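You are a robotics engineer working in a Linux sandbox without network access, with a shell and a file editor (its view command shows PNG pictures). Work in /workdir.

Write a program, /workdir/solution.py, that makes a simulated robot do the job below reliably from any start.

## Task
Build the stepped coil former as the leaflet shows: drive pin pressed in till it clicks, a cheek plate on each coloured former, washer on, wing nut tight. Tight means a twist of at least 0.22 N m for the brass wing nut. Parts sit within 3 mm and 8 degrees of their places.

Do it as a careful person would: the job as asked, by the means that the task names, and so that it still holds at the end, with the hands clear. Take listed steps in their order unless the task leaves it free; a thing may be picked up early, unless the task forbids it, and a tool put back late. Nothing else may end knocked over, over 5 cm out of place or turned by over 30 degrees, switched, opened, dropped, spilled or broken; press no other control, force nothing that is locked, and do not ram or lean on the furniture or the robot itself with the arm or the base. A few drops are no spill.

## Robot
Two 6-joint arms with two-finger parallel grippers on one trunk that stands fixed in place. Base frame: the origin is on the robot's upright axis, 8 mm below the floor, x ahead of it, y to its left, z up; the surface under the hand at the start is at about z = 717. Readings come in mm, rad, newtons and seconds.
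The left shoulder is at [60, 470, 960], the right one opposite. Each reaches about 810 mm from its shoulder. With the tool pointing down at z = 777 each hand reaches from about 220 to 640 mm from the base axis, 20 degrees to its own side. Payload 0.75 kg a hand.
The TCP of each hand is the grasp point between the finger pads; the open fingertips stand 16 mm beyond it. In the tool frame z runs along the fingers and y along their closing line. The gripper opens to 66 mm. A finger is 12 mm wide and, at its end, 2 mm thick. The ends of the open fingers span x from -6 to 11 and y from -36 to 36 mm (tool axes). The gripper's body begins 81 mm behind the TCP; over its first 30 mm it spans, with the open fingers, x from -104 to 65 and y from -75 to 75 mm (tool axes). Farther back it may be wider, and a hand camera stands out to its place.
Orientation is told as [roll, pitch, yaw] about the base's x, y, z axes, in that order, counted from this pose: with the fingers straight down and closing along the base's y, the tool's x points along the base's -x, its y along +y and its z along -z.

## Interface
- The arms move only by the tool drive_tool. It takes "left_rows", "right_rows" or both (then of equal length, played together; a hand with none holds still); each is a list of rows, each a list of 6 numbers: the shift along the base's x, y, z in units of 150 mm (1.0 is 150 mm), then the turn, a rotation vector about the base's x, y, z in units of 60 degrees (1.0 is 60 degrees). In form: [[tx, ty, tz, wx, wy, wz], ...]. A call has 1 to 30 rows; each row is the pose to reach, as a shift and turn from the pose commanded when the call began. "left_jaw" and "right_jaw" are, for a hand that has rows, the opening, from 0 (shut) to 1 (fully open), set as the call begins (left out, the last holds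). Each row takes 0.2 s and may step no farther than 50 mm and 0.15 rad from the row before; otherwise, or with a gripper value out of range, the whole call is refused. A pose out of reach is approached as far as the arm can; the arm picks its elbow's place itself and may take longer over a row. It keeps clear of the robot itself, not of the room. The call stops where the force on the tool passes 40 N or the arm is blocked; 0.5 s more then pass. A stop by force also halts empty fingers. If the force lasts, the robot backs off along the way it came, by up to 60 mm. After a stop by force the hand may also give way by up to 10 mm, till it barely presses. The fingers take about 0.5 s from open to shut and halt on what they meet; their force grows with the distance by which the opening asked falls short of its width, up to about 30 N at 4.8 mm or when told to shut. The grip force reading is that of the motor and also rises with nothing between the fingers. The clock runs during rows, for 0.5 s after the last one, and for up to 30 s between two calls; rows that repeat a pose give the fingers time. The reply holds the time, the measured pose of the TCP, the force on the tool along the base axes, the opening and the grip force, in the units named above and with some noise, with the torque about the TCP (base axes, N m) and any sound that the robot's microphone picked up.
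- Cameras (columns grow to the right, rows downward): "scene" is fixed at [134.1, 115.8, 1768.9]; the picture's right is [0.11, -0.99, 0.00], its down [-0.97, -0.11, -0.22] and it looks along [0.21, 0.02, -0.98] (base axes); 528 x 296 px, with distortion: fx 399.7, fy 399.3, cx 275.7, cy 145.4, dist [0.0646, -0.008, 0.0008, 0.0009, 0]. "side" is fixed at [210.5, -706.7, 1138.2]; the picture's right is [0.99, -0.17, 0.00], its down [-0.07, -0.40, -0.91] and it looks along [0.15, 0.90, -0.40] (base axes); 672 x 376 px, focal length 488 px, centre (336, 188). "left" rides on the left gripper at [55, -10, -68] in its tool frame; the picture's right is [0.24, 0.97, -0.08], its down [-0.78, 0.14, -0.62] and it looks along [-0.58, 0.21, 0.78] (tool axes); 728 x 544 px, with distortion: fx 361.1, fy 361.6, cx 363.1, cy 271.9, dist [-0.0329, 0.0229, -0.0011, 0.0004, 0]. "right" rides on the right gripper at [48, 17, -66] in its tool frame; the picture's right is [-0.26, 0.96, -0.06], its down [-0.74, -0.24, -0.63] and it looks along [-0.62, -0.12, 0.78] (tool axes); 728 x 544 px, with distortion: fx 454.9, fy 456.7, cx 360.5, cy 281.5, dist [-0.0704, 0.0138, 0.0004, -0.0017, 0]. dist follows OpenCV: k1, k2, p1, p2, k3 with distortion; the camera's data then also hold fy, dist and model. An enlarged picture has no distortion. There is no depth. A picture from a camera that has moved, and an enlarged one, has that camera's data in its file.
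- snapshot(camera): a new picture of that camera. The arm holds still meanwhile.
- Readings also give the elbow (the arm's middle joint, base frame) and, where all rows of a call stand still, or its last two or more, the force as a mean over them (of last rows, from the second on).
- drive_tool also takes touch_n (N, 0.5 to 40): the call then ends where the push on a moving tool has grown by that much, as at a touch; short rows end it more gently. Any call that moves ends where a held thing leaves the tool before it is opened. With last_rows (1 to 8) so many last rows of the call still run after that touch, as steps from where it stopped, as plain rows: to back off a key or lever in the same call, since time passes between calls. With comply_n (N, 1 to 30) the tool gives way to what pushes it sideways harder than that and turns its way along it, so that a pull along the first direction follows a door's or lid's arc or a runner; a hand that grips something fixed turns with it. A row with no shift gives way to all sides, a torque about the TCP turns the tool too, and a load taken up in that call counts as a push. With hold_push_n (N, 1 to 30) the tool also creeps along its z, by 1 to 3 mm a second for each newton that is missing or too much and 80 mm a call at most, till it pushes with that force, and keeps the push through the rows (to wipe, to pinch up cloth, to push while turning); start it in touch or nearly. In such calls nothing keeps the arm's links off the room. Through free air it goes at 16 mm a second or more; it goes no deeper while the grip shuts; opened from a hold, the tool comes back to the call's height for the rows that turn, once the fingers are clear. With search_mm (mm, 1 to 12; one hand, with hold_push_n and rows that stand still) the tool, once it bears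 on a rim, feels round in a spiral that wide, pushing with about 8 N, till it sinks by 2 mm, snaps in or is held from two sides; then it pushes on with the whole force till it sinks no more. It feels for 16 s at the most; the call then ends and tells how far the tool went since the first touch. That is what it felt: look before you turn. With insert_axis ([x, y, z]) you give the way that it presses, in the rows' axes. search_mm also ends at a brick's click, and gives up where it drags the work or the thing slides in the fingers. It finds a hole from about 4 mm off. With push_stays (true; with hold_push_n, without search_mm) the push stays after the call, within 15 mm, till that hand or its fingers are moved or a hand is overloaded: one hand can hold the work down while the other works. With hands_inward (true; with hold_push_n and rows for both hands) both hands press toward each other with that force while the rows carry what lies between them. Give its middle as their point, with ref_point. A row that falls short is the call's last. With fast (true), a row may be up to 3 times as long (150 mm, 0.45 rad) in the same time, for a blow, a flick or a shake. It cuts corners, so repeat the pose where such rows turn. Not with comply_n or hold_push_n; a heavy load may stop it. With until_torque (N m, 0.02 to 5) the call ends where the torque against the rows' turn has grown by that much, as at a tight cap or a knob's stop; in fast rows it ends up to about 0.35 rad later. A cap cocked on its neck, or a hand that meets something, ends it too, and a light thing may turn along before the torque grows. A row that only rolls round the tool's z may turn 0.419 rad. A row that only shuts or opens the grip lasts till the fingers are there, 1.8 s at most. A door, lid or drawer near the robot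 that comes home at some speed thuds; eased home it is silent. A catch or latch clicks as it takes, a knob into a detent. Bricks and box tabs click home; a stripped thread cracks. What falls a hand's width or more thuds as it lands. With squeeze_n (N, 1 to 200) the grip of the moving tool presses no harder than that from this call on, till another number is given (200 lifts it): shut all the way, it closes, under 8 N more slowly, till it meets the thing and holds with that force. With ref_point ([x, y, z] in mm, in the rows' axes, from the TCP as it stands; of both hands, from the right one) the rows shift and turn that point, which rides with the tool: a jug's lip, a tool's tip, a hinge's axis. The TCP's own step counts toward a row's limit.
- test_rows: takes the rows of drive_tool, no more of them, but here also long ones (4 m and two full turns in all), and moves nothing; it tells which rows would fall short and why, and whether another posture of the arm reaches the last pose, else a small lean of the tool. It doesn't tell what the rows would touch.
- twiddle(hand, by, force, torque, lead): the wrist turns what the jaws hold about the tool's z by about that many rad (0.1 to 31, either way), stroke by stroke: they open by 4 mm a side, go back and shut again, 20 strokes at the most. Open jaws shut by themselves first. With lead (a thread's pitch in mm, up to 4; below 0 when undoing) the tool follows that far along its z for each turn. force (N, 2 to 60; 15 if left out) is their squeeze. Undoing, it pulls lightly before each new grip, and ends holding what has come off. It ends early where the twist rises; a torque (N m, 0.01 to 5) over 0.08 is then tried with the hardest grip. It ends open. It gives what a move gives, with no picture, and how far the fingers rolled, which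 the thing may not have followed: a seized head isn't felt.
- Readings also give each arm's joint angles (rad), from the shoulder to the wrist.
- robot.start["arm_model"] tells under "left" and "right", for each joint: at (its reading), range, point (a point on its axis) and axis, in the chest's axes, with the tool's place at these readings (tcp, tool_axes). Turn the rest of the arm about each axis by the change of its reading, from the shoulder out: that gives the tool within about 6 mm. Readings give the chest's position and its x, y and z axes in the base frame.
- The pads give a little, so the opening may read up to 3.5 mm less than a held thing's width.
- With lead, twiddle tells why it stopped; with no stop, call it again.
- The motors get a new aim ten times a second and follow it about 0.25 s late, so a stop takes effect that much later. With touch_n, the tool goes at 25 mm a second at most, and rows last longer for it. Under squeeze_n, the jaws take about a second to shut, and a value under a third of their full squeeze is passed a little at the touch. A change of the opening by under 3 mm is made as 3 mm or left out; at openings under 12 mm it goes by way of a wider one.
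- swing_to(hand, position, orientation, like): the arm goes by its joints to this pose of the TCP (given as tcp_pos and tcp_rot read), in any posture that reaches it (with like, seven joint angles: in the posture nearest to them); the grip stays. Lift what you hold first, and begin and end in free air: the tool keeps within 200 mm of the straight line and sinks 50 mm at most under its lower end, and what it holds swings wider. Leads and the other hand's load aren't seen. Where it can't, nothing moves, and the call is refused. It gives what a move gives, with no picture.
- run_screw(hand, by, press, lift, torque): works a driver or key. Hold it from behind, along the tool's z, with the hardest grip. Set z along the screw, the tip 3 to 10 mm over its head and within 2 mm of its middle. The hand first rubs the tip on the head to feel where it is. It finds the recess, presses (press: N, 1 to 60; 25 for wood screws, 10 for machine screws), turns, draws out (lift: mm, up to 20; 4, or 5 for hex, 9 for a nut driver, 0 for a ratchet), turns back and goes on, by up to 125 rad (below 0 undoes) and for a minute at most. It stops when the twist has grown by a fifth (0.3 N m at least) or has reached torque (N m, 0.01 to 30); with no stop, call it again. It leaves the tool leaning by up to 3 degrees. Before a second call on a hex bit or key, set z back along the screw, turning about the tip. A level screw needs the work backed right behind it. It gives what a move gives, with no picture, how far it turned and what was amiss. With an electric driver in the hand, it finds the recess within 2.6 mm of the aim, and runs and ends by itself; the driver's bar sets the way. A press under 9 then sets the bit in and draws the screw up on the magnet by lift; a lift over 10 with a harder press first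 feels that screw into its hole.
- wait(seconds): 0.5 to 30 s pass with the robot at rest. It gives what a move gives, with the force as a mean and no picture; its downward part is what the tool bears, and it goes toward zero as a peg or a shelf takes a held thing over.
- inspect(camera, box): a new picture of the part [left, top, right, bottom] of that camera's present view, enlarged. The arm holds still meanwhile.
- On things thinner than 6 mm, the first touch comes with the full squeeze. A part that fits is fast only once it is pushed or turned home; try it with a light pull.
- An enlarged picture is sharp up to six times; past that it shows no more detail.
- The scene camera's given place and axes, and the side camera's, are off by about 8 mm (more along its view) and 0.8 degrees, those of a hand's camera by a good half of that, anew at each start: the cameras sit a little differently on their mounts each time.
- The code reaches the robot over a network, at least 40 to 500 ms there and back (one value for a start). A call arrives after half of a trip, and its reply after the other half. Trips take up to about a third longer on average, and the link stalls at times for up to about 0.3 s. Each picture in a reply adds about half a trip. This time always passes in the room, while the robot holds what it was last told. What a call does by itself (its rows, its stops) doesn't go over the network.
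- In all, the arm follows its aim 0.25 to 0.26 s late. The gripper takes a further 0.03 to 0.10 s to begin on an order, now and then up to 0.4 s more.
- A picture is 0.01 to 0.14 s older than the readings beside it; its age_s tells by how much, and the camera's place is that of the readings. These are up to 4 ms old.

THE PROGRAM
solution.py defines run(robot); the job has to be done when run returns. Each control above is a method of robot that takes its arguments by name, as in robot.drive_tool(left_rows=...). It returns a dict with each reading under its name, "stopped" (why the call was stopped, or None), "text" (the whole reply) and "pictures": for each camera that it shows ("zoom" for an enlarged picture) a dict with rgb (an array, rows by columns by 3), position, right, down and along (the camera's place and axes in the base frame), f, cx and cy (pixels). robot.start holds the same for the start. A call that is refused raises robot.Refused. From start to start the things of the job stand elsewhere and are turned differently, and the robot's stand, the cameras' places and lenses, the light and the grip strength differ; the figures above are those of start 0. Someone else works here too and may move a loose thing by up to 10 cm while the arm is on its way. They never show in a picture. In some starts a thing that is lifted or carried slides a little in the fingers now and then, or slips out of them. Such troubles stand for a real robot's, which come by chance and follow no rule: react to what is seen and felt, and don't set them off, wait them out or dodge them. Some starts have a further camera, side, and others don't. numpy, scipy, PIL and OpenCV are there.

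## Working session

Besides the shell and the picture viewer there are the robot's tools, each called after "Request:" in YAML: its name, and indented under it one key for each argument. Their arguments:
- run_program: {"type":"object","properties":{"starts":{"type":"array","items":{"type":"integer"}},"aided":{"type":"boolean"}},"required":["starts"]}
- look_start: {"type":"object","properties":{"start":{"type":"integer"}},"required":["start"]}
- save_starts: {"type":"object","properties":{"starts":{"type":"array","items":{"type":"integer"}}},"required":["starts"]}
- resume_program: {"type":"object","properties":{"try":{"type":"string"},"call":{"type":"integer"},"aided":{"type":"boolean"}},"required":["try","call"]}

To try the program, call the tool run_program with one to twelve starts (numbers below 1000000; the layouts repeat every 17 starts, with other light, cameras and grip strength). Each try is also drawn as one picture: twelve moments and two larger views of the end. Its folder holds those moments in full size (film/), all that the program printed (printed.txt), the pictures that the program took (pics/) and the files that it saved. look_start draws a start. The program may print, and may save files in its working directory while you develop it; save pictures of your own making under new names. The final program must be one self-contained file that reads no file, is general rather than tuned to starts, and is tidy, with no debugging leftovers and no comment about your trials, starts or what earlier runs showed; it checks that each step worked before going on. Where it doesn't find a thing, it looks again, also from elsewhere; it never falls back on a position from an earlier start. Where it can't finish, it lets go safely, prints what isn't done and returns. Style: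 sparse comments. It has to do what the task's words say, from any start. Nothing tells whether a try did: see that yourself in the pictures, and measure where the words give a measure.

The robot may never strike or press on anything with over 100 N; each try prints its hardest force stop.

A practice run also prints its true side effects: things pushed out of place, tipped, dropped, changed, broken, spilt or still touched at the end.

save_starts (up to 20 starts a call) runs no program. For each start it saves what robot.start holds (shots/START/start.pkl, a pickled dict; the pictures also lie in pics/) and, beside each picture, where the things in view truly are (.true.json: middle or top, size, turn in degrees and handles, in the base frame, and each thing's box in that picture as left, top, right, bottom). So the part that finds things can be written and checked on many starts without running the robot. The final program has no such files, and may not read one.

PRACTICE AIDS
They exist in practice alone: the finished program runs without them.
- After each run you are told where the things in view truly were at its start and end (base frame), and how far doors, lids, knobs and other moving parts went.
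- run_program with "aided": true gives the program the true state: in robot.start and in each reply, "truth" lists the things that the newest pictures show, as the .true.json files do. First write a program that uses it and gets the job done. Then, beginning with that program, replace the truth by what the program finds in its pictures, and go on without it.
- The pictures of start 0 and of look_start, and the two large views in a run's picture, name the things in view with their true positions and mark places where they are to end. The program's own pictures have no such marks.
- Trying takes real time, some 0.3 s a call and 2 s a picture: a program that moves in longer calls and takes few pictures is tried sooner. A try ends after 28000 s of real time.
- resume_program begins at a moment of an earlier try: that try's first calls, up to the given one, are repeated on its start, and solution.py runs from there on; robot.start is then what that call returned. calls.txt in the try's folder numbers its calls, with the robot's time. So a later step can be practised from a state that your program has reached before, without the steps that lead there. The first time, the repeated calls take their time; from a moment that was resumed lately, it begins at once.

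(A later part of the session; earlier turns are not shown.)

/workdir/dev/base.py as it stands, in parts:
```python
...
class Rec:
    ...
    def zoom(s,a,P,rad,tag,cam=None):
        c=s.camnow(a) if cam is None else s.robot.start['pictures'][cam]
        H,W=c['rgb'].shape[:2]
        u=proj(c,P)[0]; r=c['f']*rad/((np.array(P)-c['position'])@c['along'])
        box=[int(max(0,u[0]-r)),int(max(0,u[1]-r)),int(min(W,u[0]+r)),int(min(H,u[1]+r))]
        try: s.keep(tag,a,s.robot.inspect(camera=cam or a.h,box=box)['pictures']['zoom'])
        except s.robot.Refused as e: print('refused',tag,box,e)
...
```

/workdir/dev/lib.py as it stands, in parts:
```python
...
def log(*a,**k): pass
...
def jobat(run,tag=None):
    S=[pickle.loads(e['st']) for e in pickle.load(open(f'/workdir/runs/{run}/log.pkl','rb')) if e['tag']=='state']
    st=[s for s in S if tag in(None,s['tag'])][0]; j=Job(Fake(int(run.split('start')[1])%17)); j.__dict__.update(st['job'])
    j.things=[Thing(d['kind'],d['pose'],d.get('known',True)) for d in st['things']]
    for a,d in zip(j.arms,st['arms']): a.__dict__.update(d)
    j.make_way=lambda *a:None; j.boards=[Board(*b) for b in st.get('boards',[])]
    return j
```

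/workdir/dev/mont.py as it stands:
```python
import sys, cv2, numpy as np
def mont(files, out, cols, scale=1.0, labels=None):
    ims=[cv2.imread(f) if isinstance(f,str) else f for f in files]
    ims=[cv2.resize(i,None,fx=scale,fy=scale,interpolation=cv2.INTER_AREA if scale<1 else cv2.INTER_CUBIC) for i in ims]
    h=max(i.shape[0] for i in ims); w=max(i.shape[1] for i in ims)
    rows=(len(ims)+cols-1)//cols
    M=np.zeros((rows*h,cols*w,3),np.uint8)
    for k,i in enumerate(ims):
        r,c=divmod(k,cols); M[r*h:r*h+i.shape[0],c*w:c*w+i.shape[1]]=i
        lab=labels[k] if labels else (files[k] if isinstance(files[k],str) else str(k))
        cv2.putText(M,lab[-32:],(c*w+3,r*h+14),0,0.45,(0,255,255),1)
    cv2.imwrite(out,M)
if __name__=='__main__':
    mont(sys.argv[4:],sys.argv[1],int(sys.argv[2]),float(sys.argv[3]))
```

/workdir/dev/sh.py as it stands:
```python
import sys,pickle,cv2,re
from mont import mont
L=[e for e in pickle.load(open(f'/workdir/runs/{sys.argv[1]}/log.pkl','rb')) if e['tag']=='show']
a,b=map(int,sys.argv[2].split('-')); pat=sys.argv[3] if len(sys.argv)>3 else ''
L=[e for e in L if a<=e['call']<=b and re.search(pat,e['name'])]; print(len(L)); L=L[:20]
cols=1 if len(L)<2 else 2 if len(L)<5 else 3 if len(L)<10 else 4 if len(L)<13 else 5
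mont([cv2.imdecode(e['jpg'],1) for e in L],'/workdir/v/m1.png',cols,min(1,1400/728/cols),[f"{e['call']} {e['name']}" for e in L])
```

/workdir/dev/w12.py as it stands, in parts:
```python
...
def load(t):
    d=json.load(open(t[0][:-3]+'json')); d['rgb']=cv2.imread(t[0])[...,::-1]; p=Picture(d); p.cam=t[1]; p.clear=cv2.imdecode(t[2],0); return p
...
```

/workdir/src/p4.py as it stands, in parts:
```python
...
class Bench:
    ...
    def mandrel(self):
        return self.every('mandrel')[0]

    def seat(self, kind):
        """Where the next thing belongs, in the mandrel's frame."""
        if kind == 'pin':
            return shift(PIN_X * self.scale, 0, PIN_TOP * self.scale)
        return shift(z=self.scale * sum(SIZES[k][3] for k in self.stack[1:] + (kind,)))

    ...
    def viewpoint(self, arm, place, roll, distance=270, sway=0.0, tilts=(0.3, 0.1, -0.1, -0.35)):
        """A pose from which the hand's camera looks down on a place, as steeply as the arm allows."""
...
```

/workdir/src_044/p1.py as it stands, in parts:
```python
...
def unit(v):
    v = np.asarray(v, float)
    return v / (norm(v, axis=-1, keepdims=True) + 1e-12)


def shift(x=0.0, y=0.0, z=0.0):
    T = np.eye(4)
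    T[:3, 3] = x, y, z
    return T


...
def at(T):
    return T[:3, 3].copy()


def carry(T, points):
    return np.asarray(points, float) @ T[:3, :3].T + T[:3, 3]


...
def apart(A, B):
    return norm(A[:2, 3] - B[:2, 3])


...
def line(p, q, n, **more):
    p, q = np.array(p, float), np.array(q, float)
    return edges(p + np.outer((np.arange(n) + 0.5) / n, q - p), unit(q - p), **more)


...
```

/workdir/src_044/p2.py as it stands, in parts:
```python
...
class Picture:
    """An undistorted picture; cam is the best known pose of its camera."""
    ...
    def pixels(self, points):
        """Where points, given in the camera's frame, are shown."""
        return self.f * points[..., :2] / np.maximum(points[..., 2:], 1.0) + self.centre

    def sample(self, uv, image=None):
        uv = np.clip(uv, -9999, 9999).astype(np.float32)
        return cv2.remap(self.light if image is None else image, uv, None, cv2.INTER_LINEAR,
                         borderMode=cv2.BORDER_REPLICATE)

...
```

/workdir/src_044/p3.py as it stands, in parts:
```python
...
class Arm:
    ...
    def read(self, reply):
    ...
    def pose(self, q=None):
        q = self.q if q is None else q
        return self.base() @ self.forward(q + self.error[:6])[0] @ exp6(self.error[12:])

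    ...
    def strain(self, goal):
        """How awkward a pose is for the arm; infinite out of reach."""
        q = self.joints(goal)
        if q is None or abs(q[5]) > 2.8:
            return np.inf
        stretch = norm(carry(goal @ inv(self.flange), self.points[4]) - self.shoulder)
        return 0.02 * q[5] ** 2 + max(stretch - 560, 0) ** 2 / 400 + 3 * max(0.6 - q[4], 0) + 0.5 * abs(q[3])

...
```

```bash
cd /workdir && grep -vE "settle|cal |drag " runs/044_start33/notes.txt | cut -c1-170 | head -90
```

```text
46 spot block [ 313.04 -301.1   734.03] [0.84, 0.84, 0.84, 0.83, 0.83, 0.83]
46 spot nut [ 296.13 -329.11  724.22] [0.8, 0.8, 0.78, 0.78, 0.78, 0.78]
46 spot pin [ 322.36 -283.22  804.75] [0.81, 0.37, 0.36, 0.31, 0.31, 0.31]
46 spot washer [276.15 205.7  722.95] [1.0, 1.0, 1.0, 1.0, 1.0, 1.0]
46 table 704.327 [('mandrel', [383.0, 44.0, 734.0], True), ('cheek', [278.0, 294.0, 724.0], True), ('red', [401.0, -192.0, 724.0], True), ('green', [275.0, -227.0, 724.0]
46 CHECKPOINT survey t 107.7 cpu 126.297
49 plan mandrel 0.431 left tilt -0.0 23.834 0 10
49 DRAG [-64.67 -26.79   0.  ]
52 refresh mandrel 0.937 0.836 [-0.58  0.04 -0.06 -0.03 -0.04 -0.01]
54 refresh mandrel 0.91 0.831 [ 0.01  0.16  0.53 -0.09 -0.04  0.21]
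59 at grip [ 0.05 -0.13  0.13]
60 width 9.6 9.834
76 spot mandrel [310.7    5.98 733.3 ] [0.96, 0.96, 0.95, 0.95, 0.95, 0.95]
76 FOUND mandrel [310.7    5.98 733.3 ] 0.003 0.958
79 plan pin 0.401 right tilt -0.0 19.9 0 10
81 refresh pin 0.838 1.0 [ 0.08 -0.    0.19 -0.04 -0.02  0.09]
83 refresh pin 0.863 1.0 [ 0.17  0.14 -0.77 -0.    0.01  0.13]
86 at grip [ 0.76  0.31 -0.83]
87 width 4.6 5.9
89 held pin 1.0 0.662 [ 0.56 -0.21  0.    0.11  0.07  0.  ] w 4.6
93 held pin 0.925 0.662 [-0.01  0.1   0.   -0.11  0.47 -0.  ] w 4.6
93 refresh mandrel 0.951 0.845 [-0.    0.13  0.72  0.03  0.11  0.01]
96 held pin 0.891 0.575 [ -3.65   0.92  -0.    -0.85 -11.65  -0.06] w 4.6
102 RUB pin 0 [-0.49 -0.57 -2.47] [1.4 2.4 3.7]
104    push 5 [ 0.7   0.2  -3.86]
105    push 7 [ 1.47  0.29 -3.97]
106    push 9 [ 1.49  0.51 -4.15]
106 TRY pin 0 [-1.91 -0.09  1.97] [ 1.49  0.51 -4.15] [-2.1 -4.3 11.3]
108 held pin 0.911 0.7 [-1.24 -0.13  0.62  0.16 11.55  0.13] w 4.6
114 RUB pin 1 [-0.1   0.59 -2.16] [0.9 0.1 4.3]
116    push 5 [ 1.37  0.39 -2.38]
117    push 7 [ 1.07  1.2  -2.36]
118    push 9 [ 1.09  0.92 -2.36]
118 TRY pin 1 [ 1.   -0.01  2.73] [ 1.09  0.92 -2.36] [ 0.9  1.2 12.4]
120 held pin 0.804 0.7 [ 0.46  0.03 -0.   -0.17  0.58  0.  ] w 4.6
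125 RUB pin 2 [ 0.03 -0.12 -2.38] [-1. -2.  3.]
127    push 5 [ 0.71  0.89 -2.46]
128    push 7 [ 0.71  0.96 -2.46]
129    push 9 [ 1.91  0.81 -2.87]
129 TRY pin 2 [-0.04 -0.41  3.13] [ 1.91  0.81 -2.87] [0.3 1.4 9.6]
131 held pin 0.8 0.688 [-1.6   0.67 -0.86 -0.2  -7.58 -0.16] w 4.6
136 RUB pin 3 [-0.66  1.5  -3.88] [-2.6 -6.4  3. ]
138    push 5 [-0.18  0.93 -4.71]
139    push 7 [-0.44  1.13 -4.78]
140    push 9 [-0.43  1.05 -4.78]
140 TRY pin 3 [0.94 0.96 3.  ] [-0.43  1.05 -4.78] [ 0.4  2.8 16.8]
142 held pin 0.827 0.65 [ 2.87 -0.68 -0.29 -0.32  0.23 -0.  ] w 4.6
148 RUB pin 4 [-0.76 -0.12 -3.79] [-0.5 -0.2  1. ]
150    push 5 [ 0.47  0.28 -7.3 ]
151    push 7 [ 2.23  0.51 -7.8 ]
152    push 9 [ 3.57  0.22 -8.42]
152 TRY pin 4 [-0.5  0.   2.7] [ 3.57  0.22 -8.42] [ 4.2  9.2 12.9]
153 home pin [-0.82  1.17 -7.99] -13.768
162 refresh mandrel 0.966 0.772 [-0.28  0.01 -0.04  0.05  0.02 -0.03]
162 pin top 0.525 1.0 [-6.08  1.56  3.31]
165 refresh mandrel 0.948 0.865 [-0.1   0.05  0.02  0.02  0.03  0.03]
165 pin top 0.467 1.0 [ 3.71 -4.64  3.9 ]
165 TROUBLE the drive pin does not stand in its hole
171 spot mandrel [310.69   6.1  733.12] [0.95, 0.95, 0.95, 0.95, 0.95, 0.95]
171 FOUND mandrel [310.69   6.1  733.12] 0.002 0.95
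180 spot lying pin [276.93 -96.34 732.24] [0.56, 0.56, 0.56, 0.56, 0.56, 0.56]
186 spot pin [208.77 281.68 805.33] [0.6, 0.59, 0.55, 0.54, 0.54, 0.5]
192 spot lying pin [279.98 -86.76 724.82] [0.71, 0.71, 0.7, 0.7, 0.7, 0.7]
192 FOUND lying pin [279.98 -86.76 724.82] 1.505 0.708
193 plan lying pin 7.541 right tilt 1.07 19.9 0 10
197 refresh pin 0.45 1.0 [ 1.38  0.21  2.21  1.31 -0.47 -0.58]
199 refresh pin 0.375 1.0 [-0.09  0.47 -0.59  0.14 -0.46 -0.12]
199 TROUBLE the drive pin is not where it was
210 spot mandrel [310.86   6.   733.44] [0.94, 0.94, 0.94, 0.94, 0.94, 0.94]
210 FOUND mandrel [310.86   6.   733.44] 0.004 0.943
218 spot lying pin [ 276.27 -102.06  718.58] [0.66, 0.66, 0.66, 0.66, 0.66, 0.66]
218 FOUND lying pin [ 276.27 -102.06  718.58] 1.246 0.659
218 TROUBLE the drive pin cannot be reached
226 spot mandrel [310.8    6.15 733.4 ] [0.96, 0.96, 0.96, 0.96, 0.95, 0.95]
226 FOUND mandrel [310.8    6.15 733.4 ] 0.001 0.957
234 spot lying pin [ 276.64 -100.33  724.85] [0.61, 0.61, 0.61, 0.61, 0.61, 0.61]
234 FOUND lying pin [ 276.64 -100.33  724.85] 1.484 0.615
235 plan lying pin 7.638 right tilt 1.07 19.9 0 10
239 refresh pin 0.417 1.0 [ 0.05  0.02 -0.41 -0.02  0.02 -0.16]
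239 TROUBLE the drive pin is not where it was
250 spot mandrel [310.81   6.1  733.29] [0.95, 0.95, 0.95, 0.95, 0.95, 0.95]
250 FOUND mandrel [310.81   6.1  733.29] 0.002 0.95
258 spot lying pin [ 276.73 -100.25  718.63] [0.66, 0.66, 0.66, 0.66, 0.66, 0.65]
258 FOUND lying pin [ 276.73 -100.25  718.63] 1.262 0.656
258 TROUBLE the drive pin cannot be reached
266 spot mandrel [310.68   6.16 733.04] [0.95, 0.95, 0.95, 0.95, 0.95, 0.95]
266 FOUND mandrel [310.68   6.16 733.04] 0.002 0.948
274 spot lying pin [279.45 -90.69 721.06] [0.65, 0.64, 0.64, 0.64, 0.64, 0.64]
274 FOUND lying pin [279.45 -90.69 721.06] 1.38 0.647
274 TROUBLE the drive pin cannot be reached
```

View /workdir/runs/044_start33/film.png

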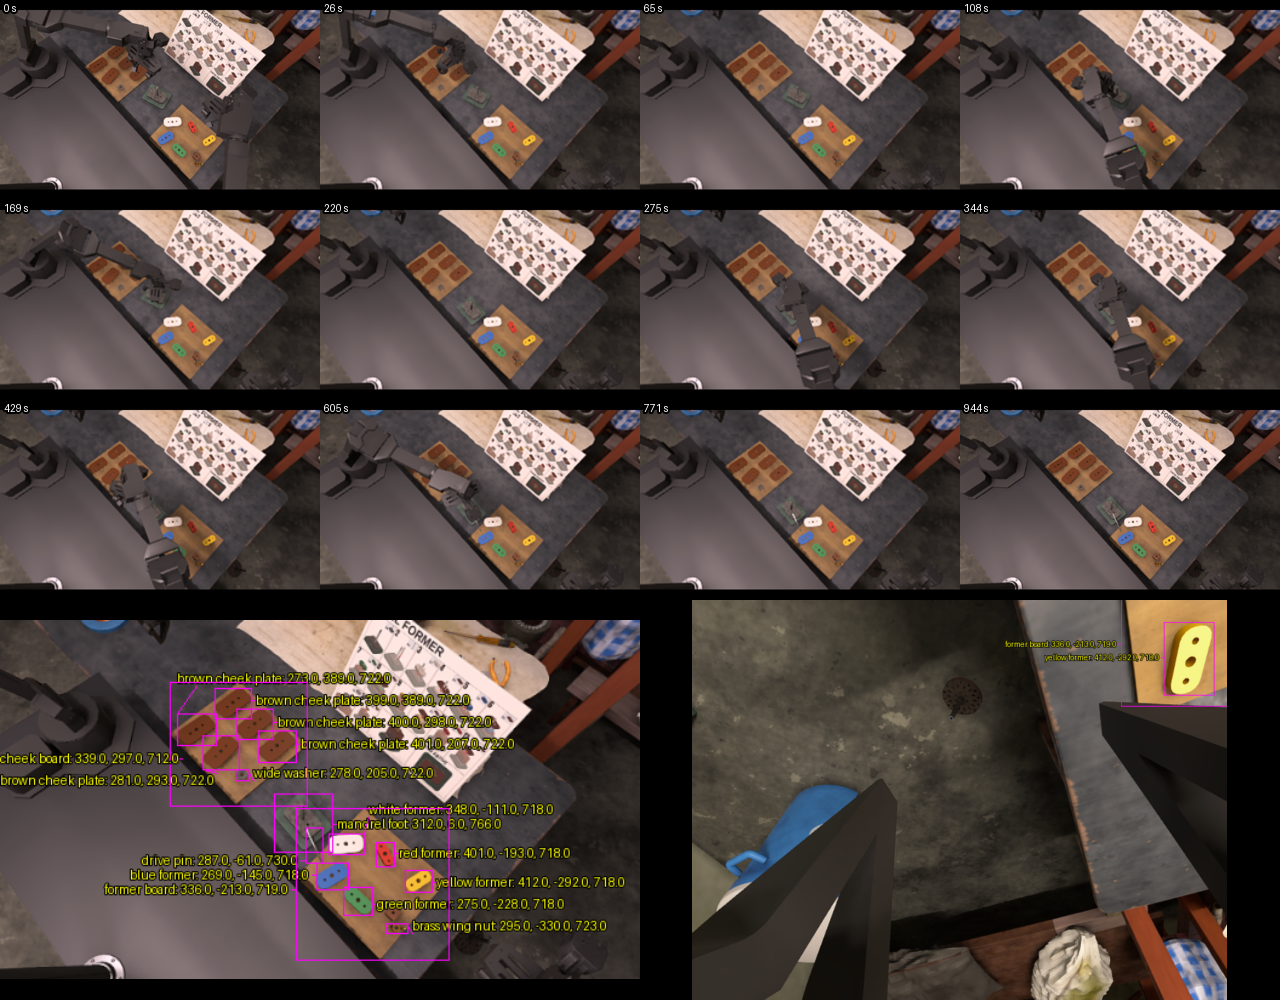

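```bash
cd /workdir/dev && python3 sh.py 044_start33 88-166 "held|pin top"
```

```text
10
```

View /workdir/v/m1.png

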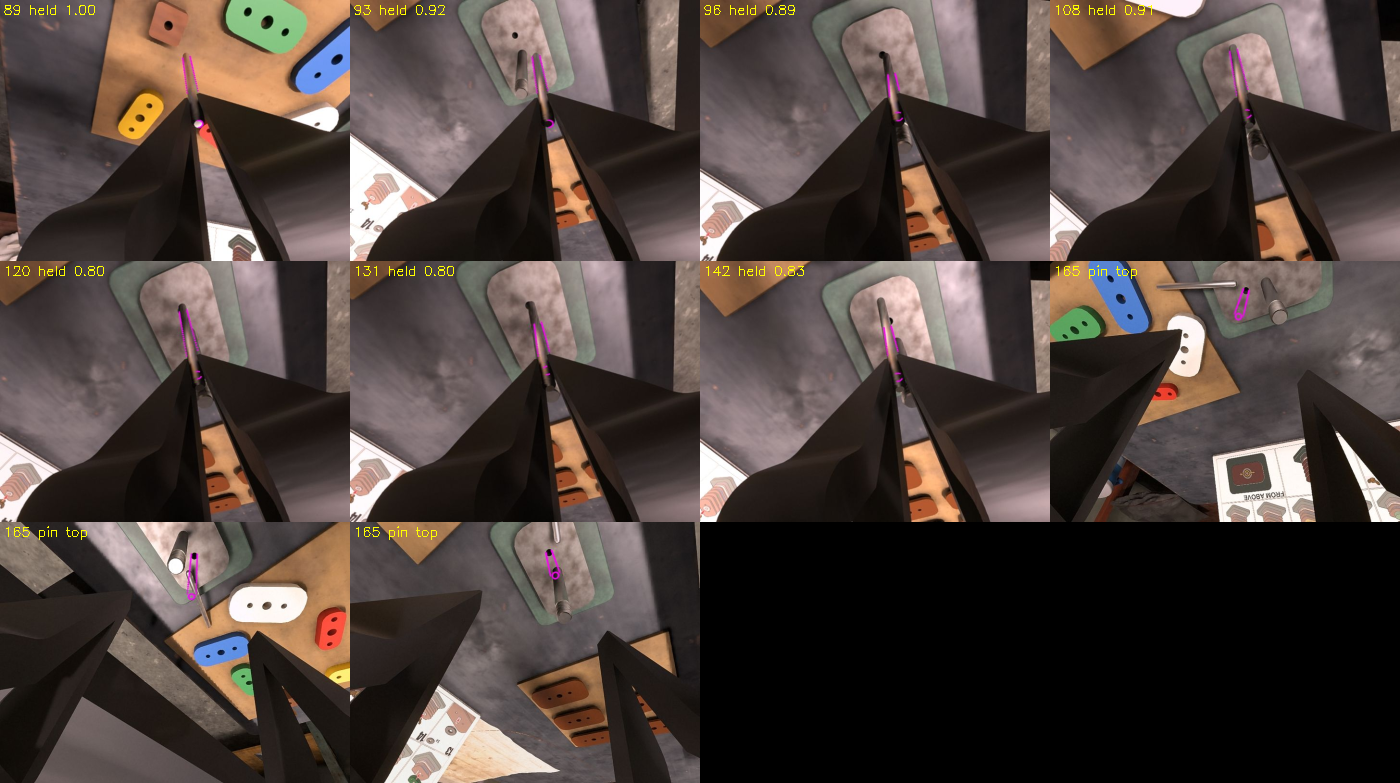

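```bash
cd /workdir && for d in runs/03[5-8]_* runs/044_*; do echo "$(basename $d) w=$(grep -c ' witness ' $d/notes.txt) tries=$(grep -c 'TRY pin' $d/notes.txt) $(grep 'plan pin' $d/notes.txt | head -1 | cut -d' ' -f4-7) | $(grep 'held pin' $d/notes.txt | tr -d '[]' | awk '{printf "%s/%s ", $4, $10}' | cut -c1-110)"; done
```

```text
035_start2 w=3 tries=3 3.933 right tilt 0.63 | 0.906/1.05 0.967/2.18 0.903/-3.1 0.922/-2.79 0.924/-5.4 
035_start38 w=10 tries=10 4.342 right tilt 0.78 | 0.972/0.08 0.853/-0.04 0.899/0.05 0.952/-2.56 0.918/-2.6 0.977/-2.14 0.9/-1.43 0.92/1.15 0.931/0.46 0.953/1.88
035_start43 w=1 tries=1 2.754 left tilt 0.5 | 0.977/-1.58 0.905/1.5 0.933/-0.4 
035_start44 w=1 tries=1 3.297 left tilt 0.5 | 0.694/0.03 0.902/0.73 0.865/0.34 
035_start45 w=1 tries=1 3.311 right tilt 0.63 | 0.902/0.99 0.923/-0.76 0.898/0.44 
035_start46 w=10 tries=10 0.533 right tilt 0.0 | 0.628/-3.74 1.0/1.94 0.911/1. 0.921/-0.75 0.978/1.93 0.944/3.31 0.978/0.98 0.967/0.99 0.956/-0.03 0.956/1.68 1
035_start47 w=0 tries=0 4.354 left tilt 0.78 | 0.929/1.45 
035_start48 w=7 tries=7 4.02 right tilt 0.78 | 0.923/-0.34 0.964/4.49 0.893/0.12 0.922/-3.3 0.896/0.01 0.921/0.88 0.934/-0.77 0.909/-2.29 0.921/-0.65 
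036_start2 w=6 tries=6 1.578 right tilt 0.25 | 0.894/-1.68 0.891/-3.31 0.75/6.78 0.74/0.95 0.854/-2.97 0.827/-1.86 0.959/-1.21 0.857/-2.13 0.75/-0.47 0.821/2
036_start35 w=1 tries=1 0.723 right tilt 0.0 | 0.902/1.06 0.981/0. 0.883/-1.08 
036_start47 w=1 tries=1 3.748 right tilt 0.63 | 0.885/-4.7 0.981/2.76 0.95/1.68 
036_start48 w=1 tries=1 3.136 right tilt 0.5 | 0.941/-1.44 0.959/0.48 0.99/-0.51 
036_start49 w=2 tries=2 3.558 left tilt 0.63 | 0.909/0.33 0.86/-8.75 0.789/7.74 0.867/0.93 
036_start52 w=1 tries=1 1.162 right tilt 0.0 | 0.907/0.9 0.833/-1.29 0.933/0.47 
037_start11 w=0 tries=0 2.685 right tilt 0.5 | 0.333/13.98 0.762/1.22 0.304/-21.84 0.615/4.13 
037_start14 w=2 tries=5 3.139 right tilt 0.5 | 0.829/3.62 0.875/2.66 0.897/6.76 0.923/-2.44 0.805/-8.81 0.837/-9.99 0.909/-1.09 0.886/0.2 0.558/-6.58 0.581/4
037_start3 w=0 tries=0 1.79 right tilt 0.0 | 
037_start5 w=1 tries=1 1.351 right tilt 0.0 | 0.811/3.44 0.857/-0.65 0.935/-3.17 
037_start7 w=2 tries=2 5.236 right tilt 0.78 | 0.667/-13.13 0.821/13.07 0.832/-0.55 0.759/4.39 
037_start9 w=1 tries=1 2.726 left tilt 0.5 | 0.85/3.25 0.814/-3.35 0.802/1.17 
038_start20 w=1 tries=1 1.863 right tilt 0.0 | 0.938/1.69 1.0/-0.14 0.895/-1.35 
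038_start21 w=1 tries=1 2.454 right tilt 0.25 | 0.875/-1.28 0.98/1.61 0.833/-0.49 
038_start22 w=2 tries=2 1.609 right tilt 0.25 | 0.983/-0.85 0.949/0.72 0.815/0.16 0.926/1.89 0.961/-4.44 0.913/4.93 
038_start23 w=0 tries=1 0.611 right tilt 0.0 | 0.844/-0.24 0.935/-0.62 0.911/0.07 
038_start24 w=2 tries=2 2.852 right tilt 0.0 | 0.936/0.66 1.0/-2.53 0.761/0.47 0.711/3.43 
038_start25 w=2 tries=2 2.68 left tilt 0.5 | 0.787/-10.52 0.787/2.56 0.607/5.34 0.699/0.92 
038_start36 w=1 tries=1 1.572 right tilt 0.25 | 0.807/-1.16 0.947/1.16 0.944/-0.48 
038_start69 w=1 tries=1 0.911 right tilt 0.0 | 0.92/0.99 1.0/0.08 0.948/-1.3 
044_start26 w=1 tries=1 2.726 left tilt -0.5 | 0.804/-8.23 0.83/4.07 0.822/4.23 
044_start27 w=1 tries=1 3.191 left tilt -0.5 | 0.722/-5.91 0.868/-2.56 0.913/8.51 
044_start28 w=0 tries=1 2.691 right tilt -0.5 | 0.963/0.31 0.815/-2.33 0.926/1.27 
044_start29 w=1 tries=1 0.567 right tilt -0.0 | 0.907/0.49 1.0/-0.15 0.867/-0.14 
044_start30 w=3 tries=3 4.584 left tilt -0.78 | 0.768/-9.06 0.839/2.88 0.796/7.97 0.742/0.89 0.787/-1.6 
044_start31 w=2 tries=2 3.15 right tilt -0.5 | 0.979/-1.49 0.979/0.21 0.948/-0.05 0.989/2.01 
044_start32 w=1 tries=1 3.552 left tilt -0.63 | 0.823/-1.2 0.952/1.57 0.881/-0.49 
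044_start33 w=0 tries=5 0.401 right tilt -0.0 | 1.0/0.07 0.925/0.47 0.891/-11.65 0.911/11.55 0.804/0.58 0.8/-7.58 0.827/0.23 
044_start34 w=2 tries=2 3.543 left tilt -0.63 | 0.844/1.01 0.938/0.44 0.881/-1.75 0.853/-1.17 
044_start86 w=1 tries=1 0.724 right tilt -0.0 | 0.907/-0.1 1.0/0.3 0.946/-0. 
```

```bash
cd /workdir && for d in runs/038_* runs/044_*; do echo "== $(basename $d)"; grep -E "TRY pin|witness|home pin" $d/notes.txt | cut -c1-120 | head -7; done | grep -v "^--" | head -100
```

```text
== 038_start20
101 witness 0.854 0.906 [-0.35  0.45  1.05 -0.11  0.01 -0.13] -0.049
112 TRY pin 0 [-1.85 -1.38  4.12] [ -0.06   0.45 -10.08] [-1.1 -3.4 12.1]
113 home pin [ -0.59   0.32 -10.08] -13.273
== 038_start21
101 witness 0.859 1.0 [-0.61  0.48 -0.23  0.02  0.01  0.02] -0.418
112 TRY pin 0 [-1.29 -0.76  2.59] [-1.31 -0.37 -9.8 ] [-1.1 -3.  10.4]
113 home pin [ -1.09   0.1  -10.  ] -13.807
== 038_start22
104 witness 0.849 1.0 [ 0.4   0.71 -0.66 -0.04 -0.02  0.15] -0.068
115 TRY pin 0 [1.79 0.3  4.9 ] [  1.47  -0.05 -10.39] [ 1.6  2.8 13.3]
116 home pin [  0.18   0.06 -10.06] -13.87
257 witness 0.869 1.0 [-0.51  0.58 -0.93  0.01 -0.12 -0.13] -0.005
268 TRY pin 0 [0.85 0.21 3.84] [-1.74 -0.62 -9.86] [-1.7 -2.6 11.3]
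269 home pin [-1.42 -0.75 -9.78] -13.87
== 038_start23
99 TRY pin 0 [-0.16 -0.27  3.41] [  1.37  -0.95 -13.42] [ 1.1  2.8 13.7]
100 home pin [  1.29  -0.65 -13.21] -13.709
== 038_start24
108 witness 0.883 0.869 [ 0.42  0.82 -0.69 -0.12 -0.17 -0.17] -0.783
113 TRY pin 0 [-0.3  -0.3   1.99] [ 0.39 -0.07  1.91] [ 3.9  7.5 10.2]
115 witness 0.901 0.835 [ 0.41  1.07 -0.46 -0.08 -0.15 -0.09] -0.776
126 TRY pin 1 [-0.55  0.34  1.  ] [ 0.25 -0.04 -9.19] [-1.6 -0.2 11.8]
127 home pin [ 0.14 -0.26 -9.3 ] -13.734
== 038_start25
72 witness 0.902 0.981 [-1.2   0.32 -0.65  0.19 -0.18 -0.11] 0.242
79 TRY pin 0 [-0.03  0.48  2.28] [ 1.45  0.32 -3.25] [-2.6  2.2 12.6]
81 witness 0.873 0.981 [-1.26  0.23 -0.62  0.19 -0.17 -0.09] 0.24
89 TRY pin 1 [-0.46 -0.04  2.76] [  1.79  -0.05 -11.91] [ 2.1 -2.1 11.4]
90 home pin [  1.95  -0.25 -11.68] -13.555
== 038_start36
101 witness 0.827 1.0 [-0.34  0.03  0.33 -0.15  0.19 -0.1 ] -0.771
112 TRY pin 0 [-0.63  1.14  1.05] [ 0.71 -0.63 -7.93] [ 0.1  1.6 12.3]
113 home pin [ 0.21 -0.66 -7.93] -13.007
== 038_start69
113 witness 0.883 0.938 [ 0.36  0.54 -0.59 -0.04 -0.06  0.1 ] -0.028
122 TRY pin 0 [-0.47  0.08  2.71] [  0.84   0.63 -10.19] [ 1.2  3.3 11.2]
123 home pin [ 1.04  0.33 -9.92] -12.97
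== 044_start26
69 witness 0.92 0.908 [ 0.05 -0.09  1.26  0.2  -0.02  0.05] -0.424
80 TRY pin 0 [-0.12  0.12  3.45] [ 0.14  0.14 -9.72] [ 0.4  1.  14.5]
81 home pin [-0.17 -0.16 -9.84] -13.685
== 044_start27
75 witness 0.811 0.922 [ 0.22 -0.65  0.05  0.06  0.02  0.21] 0.354
84 TRY pin 0 [0.1  0.17 2.  ] [-0.8   0.61 -8.6 ] [ 0.6 -0.8 12.4]
85 home pin [-0.22  0.17 -8.48] -13.418
== 044_start28
109 TRY pin 0 [0.04 0.15 4.12] [-0.62 -0.1  -9.12] [-0.8 -1.6 12.1]
110 home pin [-0.18 -0.56 -8.94] -13.563
== 044_start29
96 witness 0.876 0.98 [-0.03  0.76  0.27 -0.23  0.04  0.06] 0.402
107 TRY pin 0 [-0.07  1.03  2.77] [-0.43 -0.79 -8.86] [ 0.5  1.8 10.4]
108 home pin [-0.46 -0.6  -8.85] -13.154
== 044_start30
79 witness 0.932 1.0 [ 0.89 -0.33  0.53 -0.02 -0.25  0.15] -0.918
88 TRY pin 0 [-0.4  -0.35  1.84] [ 0.37 -0.57 -0.84] [-1.7  1.1  8.1]
90 witness 0.927 1.0 [ 0.99 -0.31  0.29 -0.02 -0.16  0.14] -0.918
96 TRY pin 1 [ 0.1  -0.4   3.87] [-0.09 -0.31 -1.13] [ 3.3 -0.4 11.2]
98 witness 0.917 1.0 [ 1.04 -0.39  0.31  0.01 -0.21  0.19] -0.917
109 TRY pin 2 [-0.6   0.93  3.48] [ 0.36 -0.59 -8.89] [-1.1 -0.5 10.5]
110 home pin [ 0.61 -0.52 -8.98] -13.495
== 044_start31
99 witness 0.852 0.972 [-0.44  1.5  -0.54 -0.06 -0.13 -0.15] -0.977
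104 TRY pin 0 [-0.03  0.03  3.53] [ 2.93 -0.11 -0.14] [-1.2 -0.6  9.8]
106 witness 0.856 0.972 [-0.51  1.56 -0.47 -0.1  -0.14 -0.13] -0.968
116 TRY pin 1 [-0.45 -0.18  2.39] [ 0.49  0.66 -8.71] [-0.7 -3.3 11.2]
117 home pin [ 0.52 -0.38 -8.8 ] -12.953
== 044_start32
72 witness 0.766 1.0 [-0.53 -0.15  0.39  0.14  0.06  0.12] -0.788
79 TRY pin 0 [-0.07  0.15  1.9 ] [  1.4    0.24 -10.14] [-4.3  1.1 12.5]
80 home pin [ 1.22  0.78 -9.86] -13.917
== 044_start33
106 TRY pin 0 [-1.91 -0.09  1.97] [ 1.49  0.51 -4.15] [-2.1 -4.3 11.3]
118 TRY pin 1 [ 1.   -0.01  2.73] [ 1.09  0.92 -2.36] [ 0.9  1.2 12.4]
129 TRY pin 2 [-0.04 -0.41  3.13] [ 1.91  0.81 -2.87] [0.3 1.4 9.6]
140 TRY pin 3 [0.94 0.96 3.  ] [-0.43  1.05 -4.78] [ 0.4  2.8 16.8]
152 TRY pin 4 [-0.5  0.   2.7] [ 3.57  0.22 -8.42] [ 4.2  9.2 12.9]
153 home pin [-0.82  1.17 -7.99] -13.768
== 044_start34
95 witness 0.862 0.9 [ 0.3  -0.27 -0.1   0.06 -0.13 -0.13] 0.12
104 TRY pin 0 [0.84 0.76 2.6 ] [-0.36  0.04 -1.43] [-0.4  0.7  7.5]
106 witness 0.847 0.876 [ 0.4  -0.23 -0.07  0.07 -0.13 -0.15] 0.121
114 TRY pin 1 [-0.53  0.01  3.55] [  2.22   0.2  -10.12] [ 2.5 -2.6 13.3]
115 home pin [  2.14   0.15 -10.02] -13.353
== 044_start86
87 witness 0.874 0.893 [ 0.76  0.9  -3.01  0.1   0.06  0.17] 0.053
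98 TRY pin 0 [-0.05 -0.04  3.1 ] [  1.08  -0.14 -11.84] [ 0.1  1.5 11.3]
99 home pin [  0.63  -0.33 -11.65] -12.984
```

```bash
cd /workdir/dev && cat > w31.py <<'E'
from lib import *
out=[]
for d in sorted(glob.glob('/workdir/runs/03[5-8]_*')+glob.glob('/workdir/runs/044_*')):
    run=os.path.basename(d)
    calls=[int(l.split()[0]) for l in open(d+'/notes.txt') if ' held pin ' in l]
    if not calls: continue
    E=[e for e in pickle.load(open(d+'/log.pkl','rb')) if e['tag']=='show' and e['name'].startswith('held') and e['call'] in calls[:7]]
    fs=[f for f in glob.glob(d+'/pics/*zoom.png') if calls[0]-30<int(os.path.basename(f).split('_')[0])<calls[:7][-1]+5]
    th=np.array([cv2.resize(cv2.imread(f),(182,136),interpolation=cv2.INTER_AREA) for f in fs],np.float32)
    seen=set()
    for e in E:
        t=cv2.resize(cv2.imdecode(e['jpg'],1),(182,136),interpolation=cv2.INTER_AREA)
        dist=np.minimum(np.abs(th-t),12).mean((1,2,3)); f=fs[np.argmin(dist)]
        out.append(dict(run=run,call=e['call'],file=f,cam=e['cam'],clear=e['clear'],pose=e['poses'][0],own=e['call'] not in seen,q=e['name'],dist=dist.min())); seen.add(e['call'])
    print(run,[(o['call'],os.path.basename(o['file'])[:3]) for o in out if o['run']==run][:6],max(o['dist'] for o in out if o['run']==run).round(1))
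pickle.dump(out,open('pins.pkl','wb')); print(len(out))
E
timeout 550 python3 w31.py | cut -c1-150
```

```text
035_start2 [(57, '074'), (62, '080'), (67, '086'), (67, '085'), (76, '086'), (76, '085')] 8.1
035_start38 [(61, '078'), (66, '084'), (71, '090'), (71, '089'), (80, '100'), (80, '099')] 6.5
035_start43 [(59, '069'), (64, '067'), (69, '067'), (69, '042')] 11.0
035_start44 [(61, '067'), (65, '039'), (70, '042'), (70, '037')] 10.9
035_start45 [(58, '067'), (63, '050'), (68, '050'), (68, '034')] 11.2
035_start46 [(86, '108'), (90, '113'), (95, '118'), (95, '117'), (104, '128'), (104, '127')] 6.8
035_start47 [(80, '070')] 10.6
035_start48 [(63, '081'), (68, '087'), (73, '093'), (73, '092'), (82, '103'), (82, '102')] 6.5
036_start2 [(91, '114'), (96, '120'), (101, '126'), (101, '125'), (111, '137'), (111, '136')] 5.9
036_start35 [(105, '081'), (110, '078'), (115, '117'), (115, '091')] 10.9
036_start47 [(88, '100'), (93, '102'), (98, '102'), (98, '090')] 10.9
036_start48 [(88, '101'), (94, '059'), (100, '059'), (100, '067')] 10.9
036_start49 [(66, '084'), (71, '090'), (76, '090'), (76, '037'), (87, '090'), (87, '037')] 10.8
036_start52 [(238, '252'), (243, '252'), (248, '224'), (248, '211')] 11.1
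037_start11 [(195, '208'), (205, '185'), (208, '181'), (213, '176')] 11.1
037_start14 [(159, '191'), (163, '196'), (166, '199'), (174, '208'), (186, '208'), (194, '199')] 9.9
037_start5 [(185, '192'), (189, '173'), (195, '192'), (195, '196')] 11.1
037_start7 [(146, '165'), (150, '159'), (155, '159'), (155, '129'), (162, '159'), (162, '129')] 10.8
037_start9 [(92, '105'), (96, '096'), (101, '103'), (101, '094')] 10.9
038_start20 [(92, '106'), (97, '095'), (102, '069'), (102, '069')] 11.2
038_start21 [(93, '105'), (97, '097'), (102, '105'), (102, '094')] 11.3
038_start22 [(95, '119'), (100, '125'), (105, '130'), (105, '129'), (248, '119'), (253, '130')] 9.9
038_start23 [(83, '093'), (88, '063'), (91, '058')] 10.3
038_start24 [(100, '117'), (104, '072'), (109, '072'), (109, '105'), (116, '072'), (116, '105')] 11.2
038_start25 [(62, '079'), (67, '086'), (73, '086'), (73, '079'), (82, '086'), (82, '079')] 10.9
038_start36 [(92, '069'), (97, '100'), (102, '100'), (102, '100')] 11.1
038_start69 [(103, '081'), (108, '089'), (114, '087'), (114, '087')] 10.8
044_start26 [(61, '070'), (65, '068'), (70, '070'), (70, '042')] 10.7
044_start27 [(66, '042'), (70, '057'), (76, '075'), (76, '075')] 10.6
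044_start28 [(91, '097'), (96, '070'), (99, '070')] 11.0
044_start29 [(87, '098'), (91, '063'), (97, '063'), (97, '089')] 11.1
044_start30 [(70, '089'), (74, '094'), (80, '101'), (80, '100'), (91, '101'), (91, '100')] 7.5
044_start31 [(89, '111'), (95, '111'), (100, '111'), (100, '089'), (107, '111'), (107, '089')] 10.5
044_start32 [(62, '070'), (67, '068'), (73, '070'), (73, '037')] 11.0
044_start33 [(89, '112'), (93, '116'), (96, '120'), (108, '133'), (120, '146'), (131, '146')] 8.7
044_start34 [(85, '107'), (90, '107'), (96, '107'), (96, '093'), (107, '107'), (107, '099')] 10.8
044_start86 [(77, '088'), (82, '056'), (88, '056'), (88, '079')] 11.1
205
```

```bash
cd /workdir/dev && sed -i 's/calls\[0\]-30</calls[0]-3</; s/calls\[:7\]\[-1\]+5/calls[:7][-1]+60/' w31.py && sed -i 's/^    print(run,\[.*$/    print(run,max(o["dist"] for o in out if o["run"]==run).round(1),end="; ")/' w31.py && timeout 550 python3 w31.py && cat > pinlib.py <<'E'
from lib import *
D=pickle.load(open('/workdir/dev/pins.pkl','rb'))
def load(o):
    d=json.load(open(o['file'][:-3]+'json')); d['rgb']=cv2.imread(o['file'])[...,::-1]; p=Picture(d); p.cam=o['cam']; p.clear=cv2.imdecode(o['clear'],0); return p
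def scale_of(run):
    return float([l for l in open(f'/workdir/runs/{run}/notes.txt') if ' cal ' in l][-1].split()[3])
def crop(p,T,s,im=None,w=36,h=150):
    a,b=p.pixels(carry(inv(p.cam)@T,[[0,0,-20*s],[0,0,-94*s]])); u=unit(b-a); n=np.array([u[1],-u[0]])
    uv=a+np.arange(h)[::-1,None,None]*u+np.arange(-w/2,w/2)[None,:,None]*n
    return p.sample(uv,p.rgb[...,::-1].astype(np.uint8).copy() if im is None else im),h-1-norm(b-a)
E
cat > w32.py <<'E'
from pinlib import *
ims=[];lab=[]
for o in D:
    if o['own'] and o['run'][:3] in('044','038'):
        p=load(o); c,y=crop(p,o['pose'],scale_of(o['run'])); c=cv2.resize(c,None,fx=2,fy=2,interpolation=cv2.INTER_CUBIC); cv2.line(c,(0,int(2*y)),(12,int(2*y)),(255,0,255),2); ims.append(c); lab.append(o['run'][9:])
mont(ims[:63],'/workdir/v/m1.png',21,1,lab); print(len(ims))
E
timeout 300 python3 w32.py
```

```text
035_start2 0.8; 035_start38 0.9; 035_start43 0.8; 035_start44 0.9; 035_start45 0.8; 035_start46 0.9; 035_start47 0.8; 035_start48 0.9; 036_start2 0.9; 036_start35 0.9; 036_start47 1.0; 036_start48 0.9; 036_start49 0.8; 036_start52 0.9; 037_start11 0.8; 037_start14 0.8; 037_start5 0.9; 037_start7 0.9; 037_start9 0.9; 038_start20 0.8; 038_start21 0.9; 038_start22 0.9; 038_start23 0.8; 038_start24 0.9; 038_start25 0.9; 038_start36 0.9; 038_start69 0.8; 044_start26 0.8; 044_start27 0.9; 044_start28 0.9; 044_start29 0.8; 044_start30 0.9; 044_start31 0.9; 044_start32 0.9; 044_start33 0.8; 044_start34 0.9; 044_start86 0.8; 205
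67
```

View /workdir/v/m1.png

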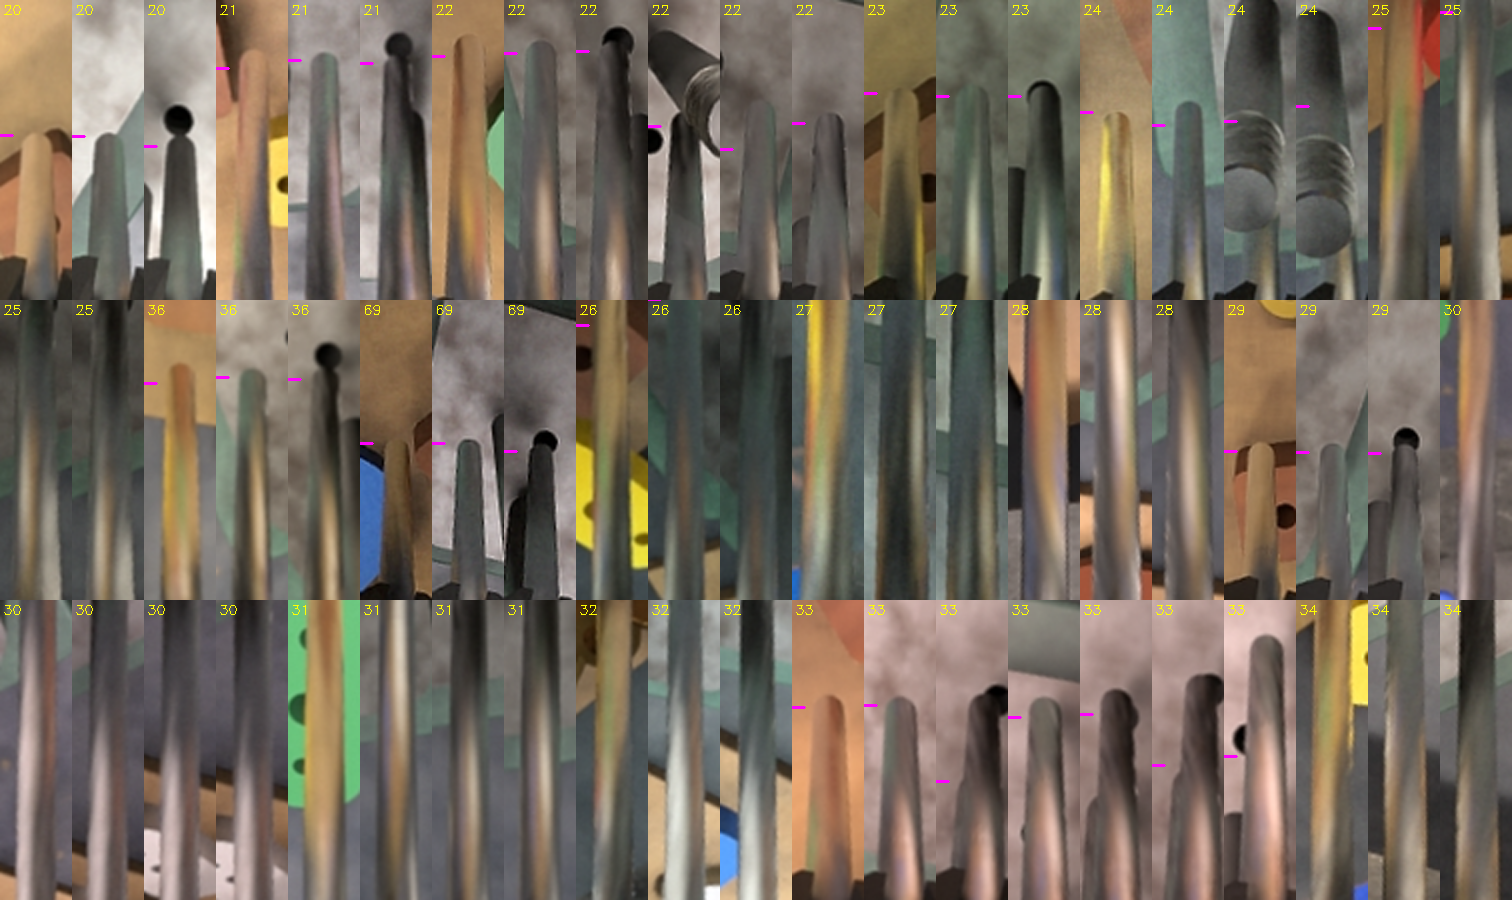

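```bash
cd /workdir/dev && cat > w33.py <<'E'
from lib import *
for run in sorted(os.path.basename(d) for d in glob.glob('/workdir/runs/044_*')+glob.glob('/workdir/runs/038_*')):
    L=pickle.load(open(f'/workdir/runs/{run}/log.pkl','rb')); j=jobat(run)
    c=[int(l.split()[0]) for l in open(f'/workdir/runs/{run}/notes.txt') if ' held pin ' in l][2]
    side=[l for l in open(f'/workdir/runs/{run}/notes.txt') if ' plan pin ' in l][0].split()[4]
    arm=j.arms[side=='right']; arm.q=[e for e in L if e['tag']=='drive' and e['side']==side and e['call']<=c][-1]['q']
    j.mandrel.pose=mandrel=[e for e in L if e['tag']=='show' and e['name'].startswith('mandrel') and e['call']<=c][-1]['poses'][0]
    other=j.other(arm)
    def bearing(T): return unit(at(inv(mandrel @ j.seat('pin')) @ T) * [1, 1, 0])
    ang=lambda T:int(np.degrees(np.arctan2(*bearing(T)[[1,0]])))
    s=''
    for roll in np.linspace(-1.6,1.6,9):
        T=j.viewpoint(other,at(mandrel),roll,440,tilts=[-0.5])
        s+=' ---' if T is None else f' {ang(T)}/{min(apart(T, arm.pose() @ shift(z=z)) for z in (0, -100)):.0f}'
    print(run,side,at(mandrel).round()[:2],'own',ang(arm.pose()@arm.mount),s)
E
timeout 500 python3 w33.py
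```

```text
038_start20 right [335.   1.] own -31  --- 13/246 37/249 61/254 --- --- --- --- ---
038_start21 right [297. 115.] own 4  -155/297 -143/281 -121/276 --- --- --- --- --- ---
038_start22 right [447.   0.] own 13  --- -136/341 -125/288 -102/281 -79/273 --- --- --- ---
038_start23 right [350.  19.] own -17  --- 163/317 174/284 -164/284 --- --- --- --- ---
038_start24 right [326.  13.] own -173  -15/254 -4/231 20/232 44/237 --- --- --- --- ---
038_start25 left [433. 222.] own -59  --- --- --- -135/278 -113/258 -91/240 -77/309 --- ---
038_start36 right [295.  96.] own 19  -175/292 -164/279 -142/276 -120/271 --- --- --- --- ---
038_start69 right [340.   0.] own -14  --- 53/249 76/256 99/262 --- --- --- --- ---
044_start26 left [432. 142.] own 32  --- --- --- --- 158/283 179/286 -158/285 --- ---
044_start27 left [342. 195.] own 76  --- --- --- --- --- 134/274 156/287 165/343 ---
044_start28 right [355. 110.] own -55  --- 127/286 149/290 170/292 --- --- --- --- ---
044_start29 right [332.  -1.] own -19  --- -108/279 -86/273 -62/267 --- --- --- --- ---
044_start30 left [448. 180.] own -60  --- --- --- 96/279 118/287 140/292 162/294 --- ---
044_start31 right [283.  88.] own -78  55/268 68/260 91/269 113/277 --- --- --- --- ---
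044_start32 left [464. 151.] own 72  --- --- --- -136/292 -114/286 -92/277 -69/268 --- ---
044_start33 right [311.   6.] own -11  --- 157/286 179/287 -159/285 --- --- --- --- ---
044_start34 left [302. 128.] own -63  --- --- --- --- --- -146/279 -125/249 -102/221 ---
044_start86 right [314. -27.] own -20  --- 42/264 66/268 89/274 --- --- --- --- ---
```

```bash
cd /workdir/dev && python3 - <<'E'
s=open('w33.py').read(); i=s.index("    s=''")
s=s[:i]+'''    V=[]
    for roll,sway,tilt in product(np.linspace(-1.6,1.6,17),(0,.3,-.3),(-.5,)):
        T=j.viewpoint(other,at(mandrel),roll,440,sway,[tilt])
        if T is not None and bearing(T)[0]>-0.87 and min(apart(T, arm.pose() @ shift(z=z)) for z in (0, -100))>230:
            V.append((round(abs(bearing(T)@bearing(arm.pose()@arm.mount)),2),round(roll,1),sway,ang(T),int(min(apart(T, arm.pose() @ shift(z=z)) for z in (0, -100))),at(T).round().astype(int).tolist(),round(other.strain(T),1)))
    print(run[4:],side,'own',ang(arm.pose()@arm.mount),*[str(min([v for v in V if c(v)],default=None)).replace('np.float64','') for c in (lambda v:v[2]==0,lambda v:True)])
'''
open('w33.py','w').write(s)
E
timeout 500 python3 w33.py
```

```text
start20 right own -31 ((0.05), (-0.4), 0, 61, 254, [260, 255, 954], (0.3)) ((0.05), (-0.4), 0, 61, 254, [260, 255, 954], (0.3))
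start21 right own 4 ((0.42), (-0.6), 0, -110, 272, [246, 378, 961], (0.4)) ((0.36), (-0.2), -0.3, -106, 269, [229, 372, 963], (0.4))
start22 right own 13 ((0.07), (0.0), 0, -79, 273, [218, 158, 957], (0.1)) ((0.01), (0.4), -0.3, -75, 264, [213, 136, 965], (0.1))
start23 right own -17 None ((0.67), (0.2), -0.3, -149, 289, [213, 257, 965], (0.3))
start24 right own -173 ((0.78), (-0.4), 0, 44, 237, [226, 250, 959], (0.3)) ((0.74), (0.0), -0.3, 48, 232, [214, 238, 966], (0.3))
start25 left own -59 ((0.24), (-0.4), 0, -135, 278, [204, 66, 974], (0.3)) ((0.24), (-0.4), 0, -135, 278, [204, 66, 974], (0.3))
start36 right own 19 ((0.77), (-0.4), 0, -120, 270, [212, 346, 962], (0.3)) ((0.77), (-0.4), 0, -120, 270, [212, 346, 962], (0.3))
start69 right own -14 ((0.03), (-0.8), 0, 76, 255, [338, 259, 956], (0.4)) ((0.03), (-0.8), 0, 76, 255, [338, 259, 956], (0.4))
start26 left own 32 ((0.42), (-0.2), 0, 147, 280, [225, -22, 961], (0.2)) ((0.37), (-0.6), 0.3, 144, 281, [213, -9, 960], (0.2))
start27 left own 76 ((0.35), (0.6), 0, 145, 283, [345, -75, 957], (0.3)) ((0.35), (0.6), 0, 145, 283, [345, -75, 957], (0.3))
start28 right own -55 ((0.91), (-0.8), 0, 149, 290, [358, 383, 979], (0.3)) ((0.91), (-0.8), 0, 149, 290, [358, 383, 979], (0.3))
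start29 right own -19 ((0.02), (-1.4), 0, -108, 312, [455, 282, 958], (0.3)) ((0.02), (-1.4), 0, -108, 312, [455, 282, 958], (0.3))
start30 left own -60 ((0.92), (-0.4), 0, 96, 279, [213, 47, 978], (0.2)) ((0.88), (0.2), 0.3, 147, 297, [413, -92, 973], (0.3))
start31 right own -78 ((0.69), (-1.6), 0, 55, 267, [470, 294, 964], (0.3)) ((0.69), (-1.6), 0, 55, 267, [470, 294, 964], (0.3))
start32 left own 72 ((0.78), (1.0), 0, -67, 334, [482, -188, 968], (0.3)) ((0.78), (1.0), 0, -67, 334, [482, -188, 968], (0.3))
start33 right own -11 ((0.93), (-1.4), 0, 146, 285, [475, 220, 958], (0.3)) ((0.93), (-1.4), 0, 146, 285, [475, 220, 958], (0.3))
start34 left own -63 ((0.12), (0.4), 0, -146, 279, [238, -131, 968], (0.2)) ((0.12), (0.4), 0, -146, 279, [238, -131, 968], (0.2))
start86 right own -20 ((0.05), (-0.8), 0, 66, 268, [334, 247, 972], (0.4)) ((0.02), (-1.0), 0.3, 70, 295, [311, 273, 939], (0.5))
```

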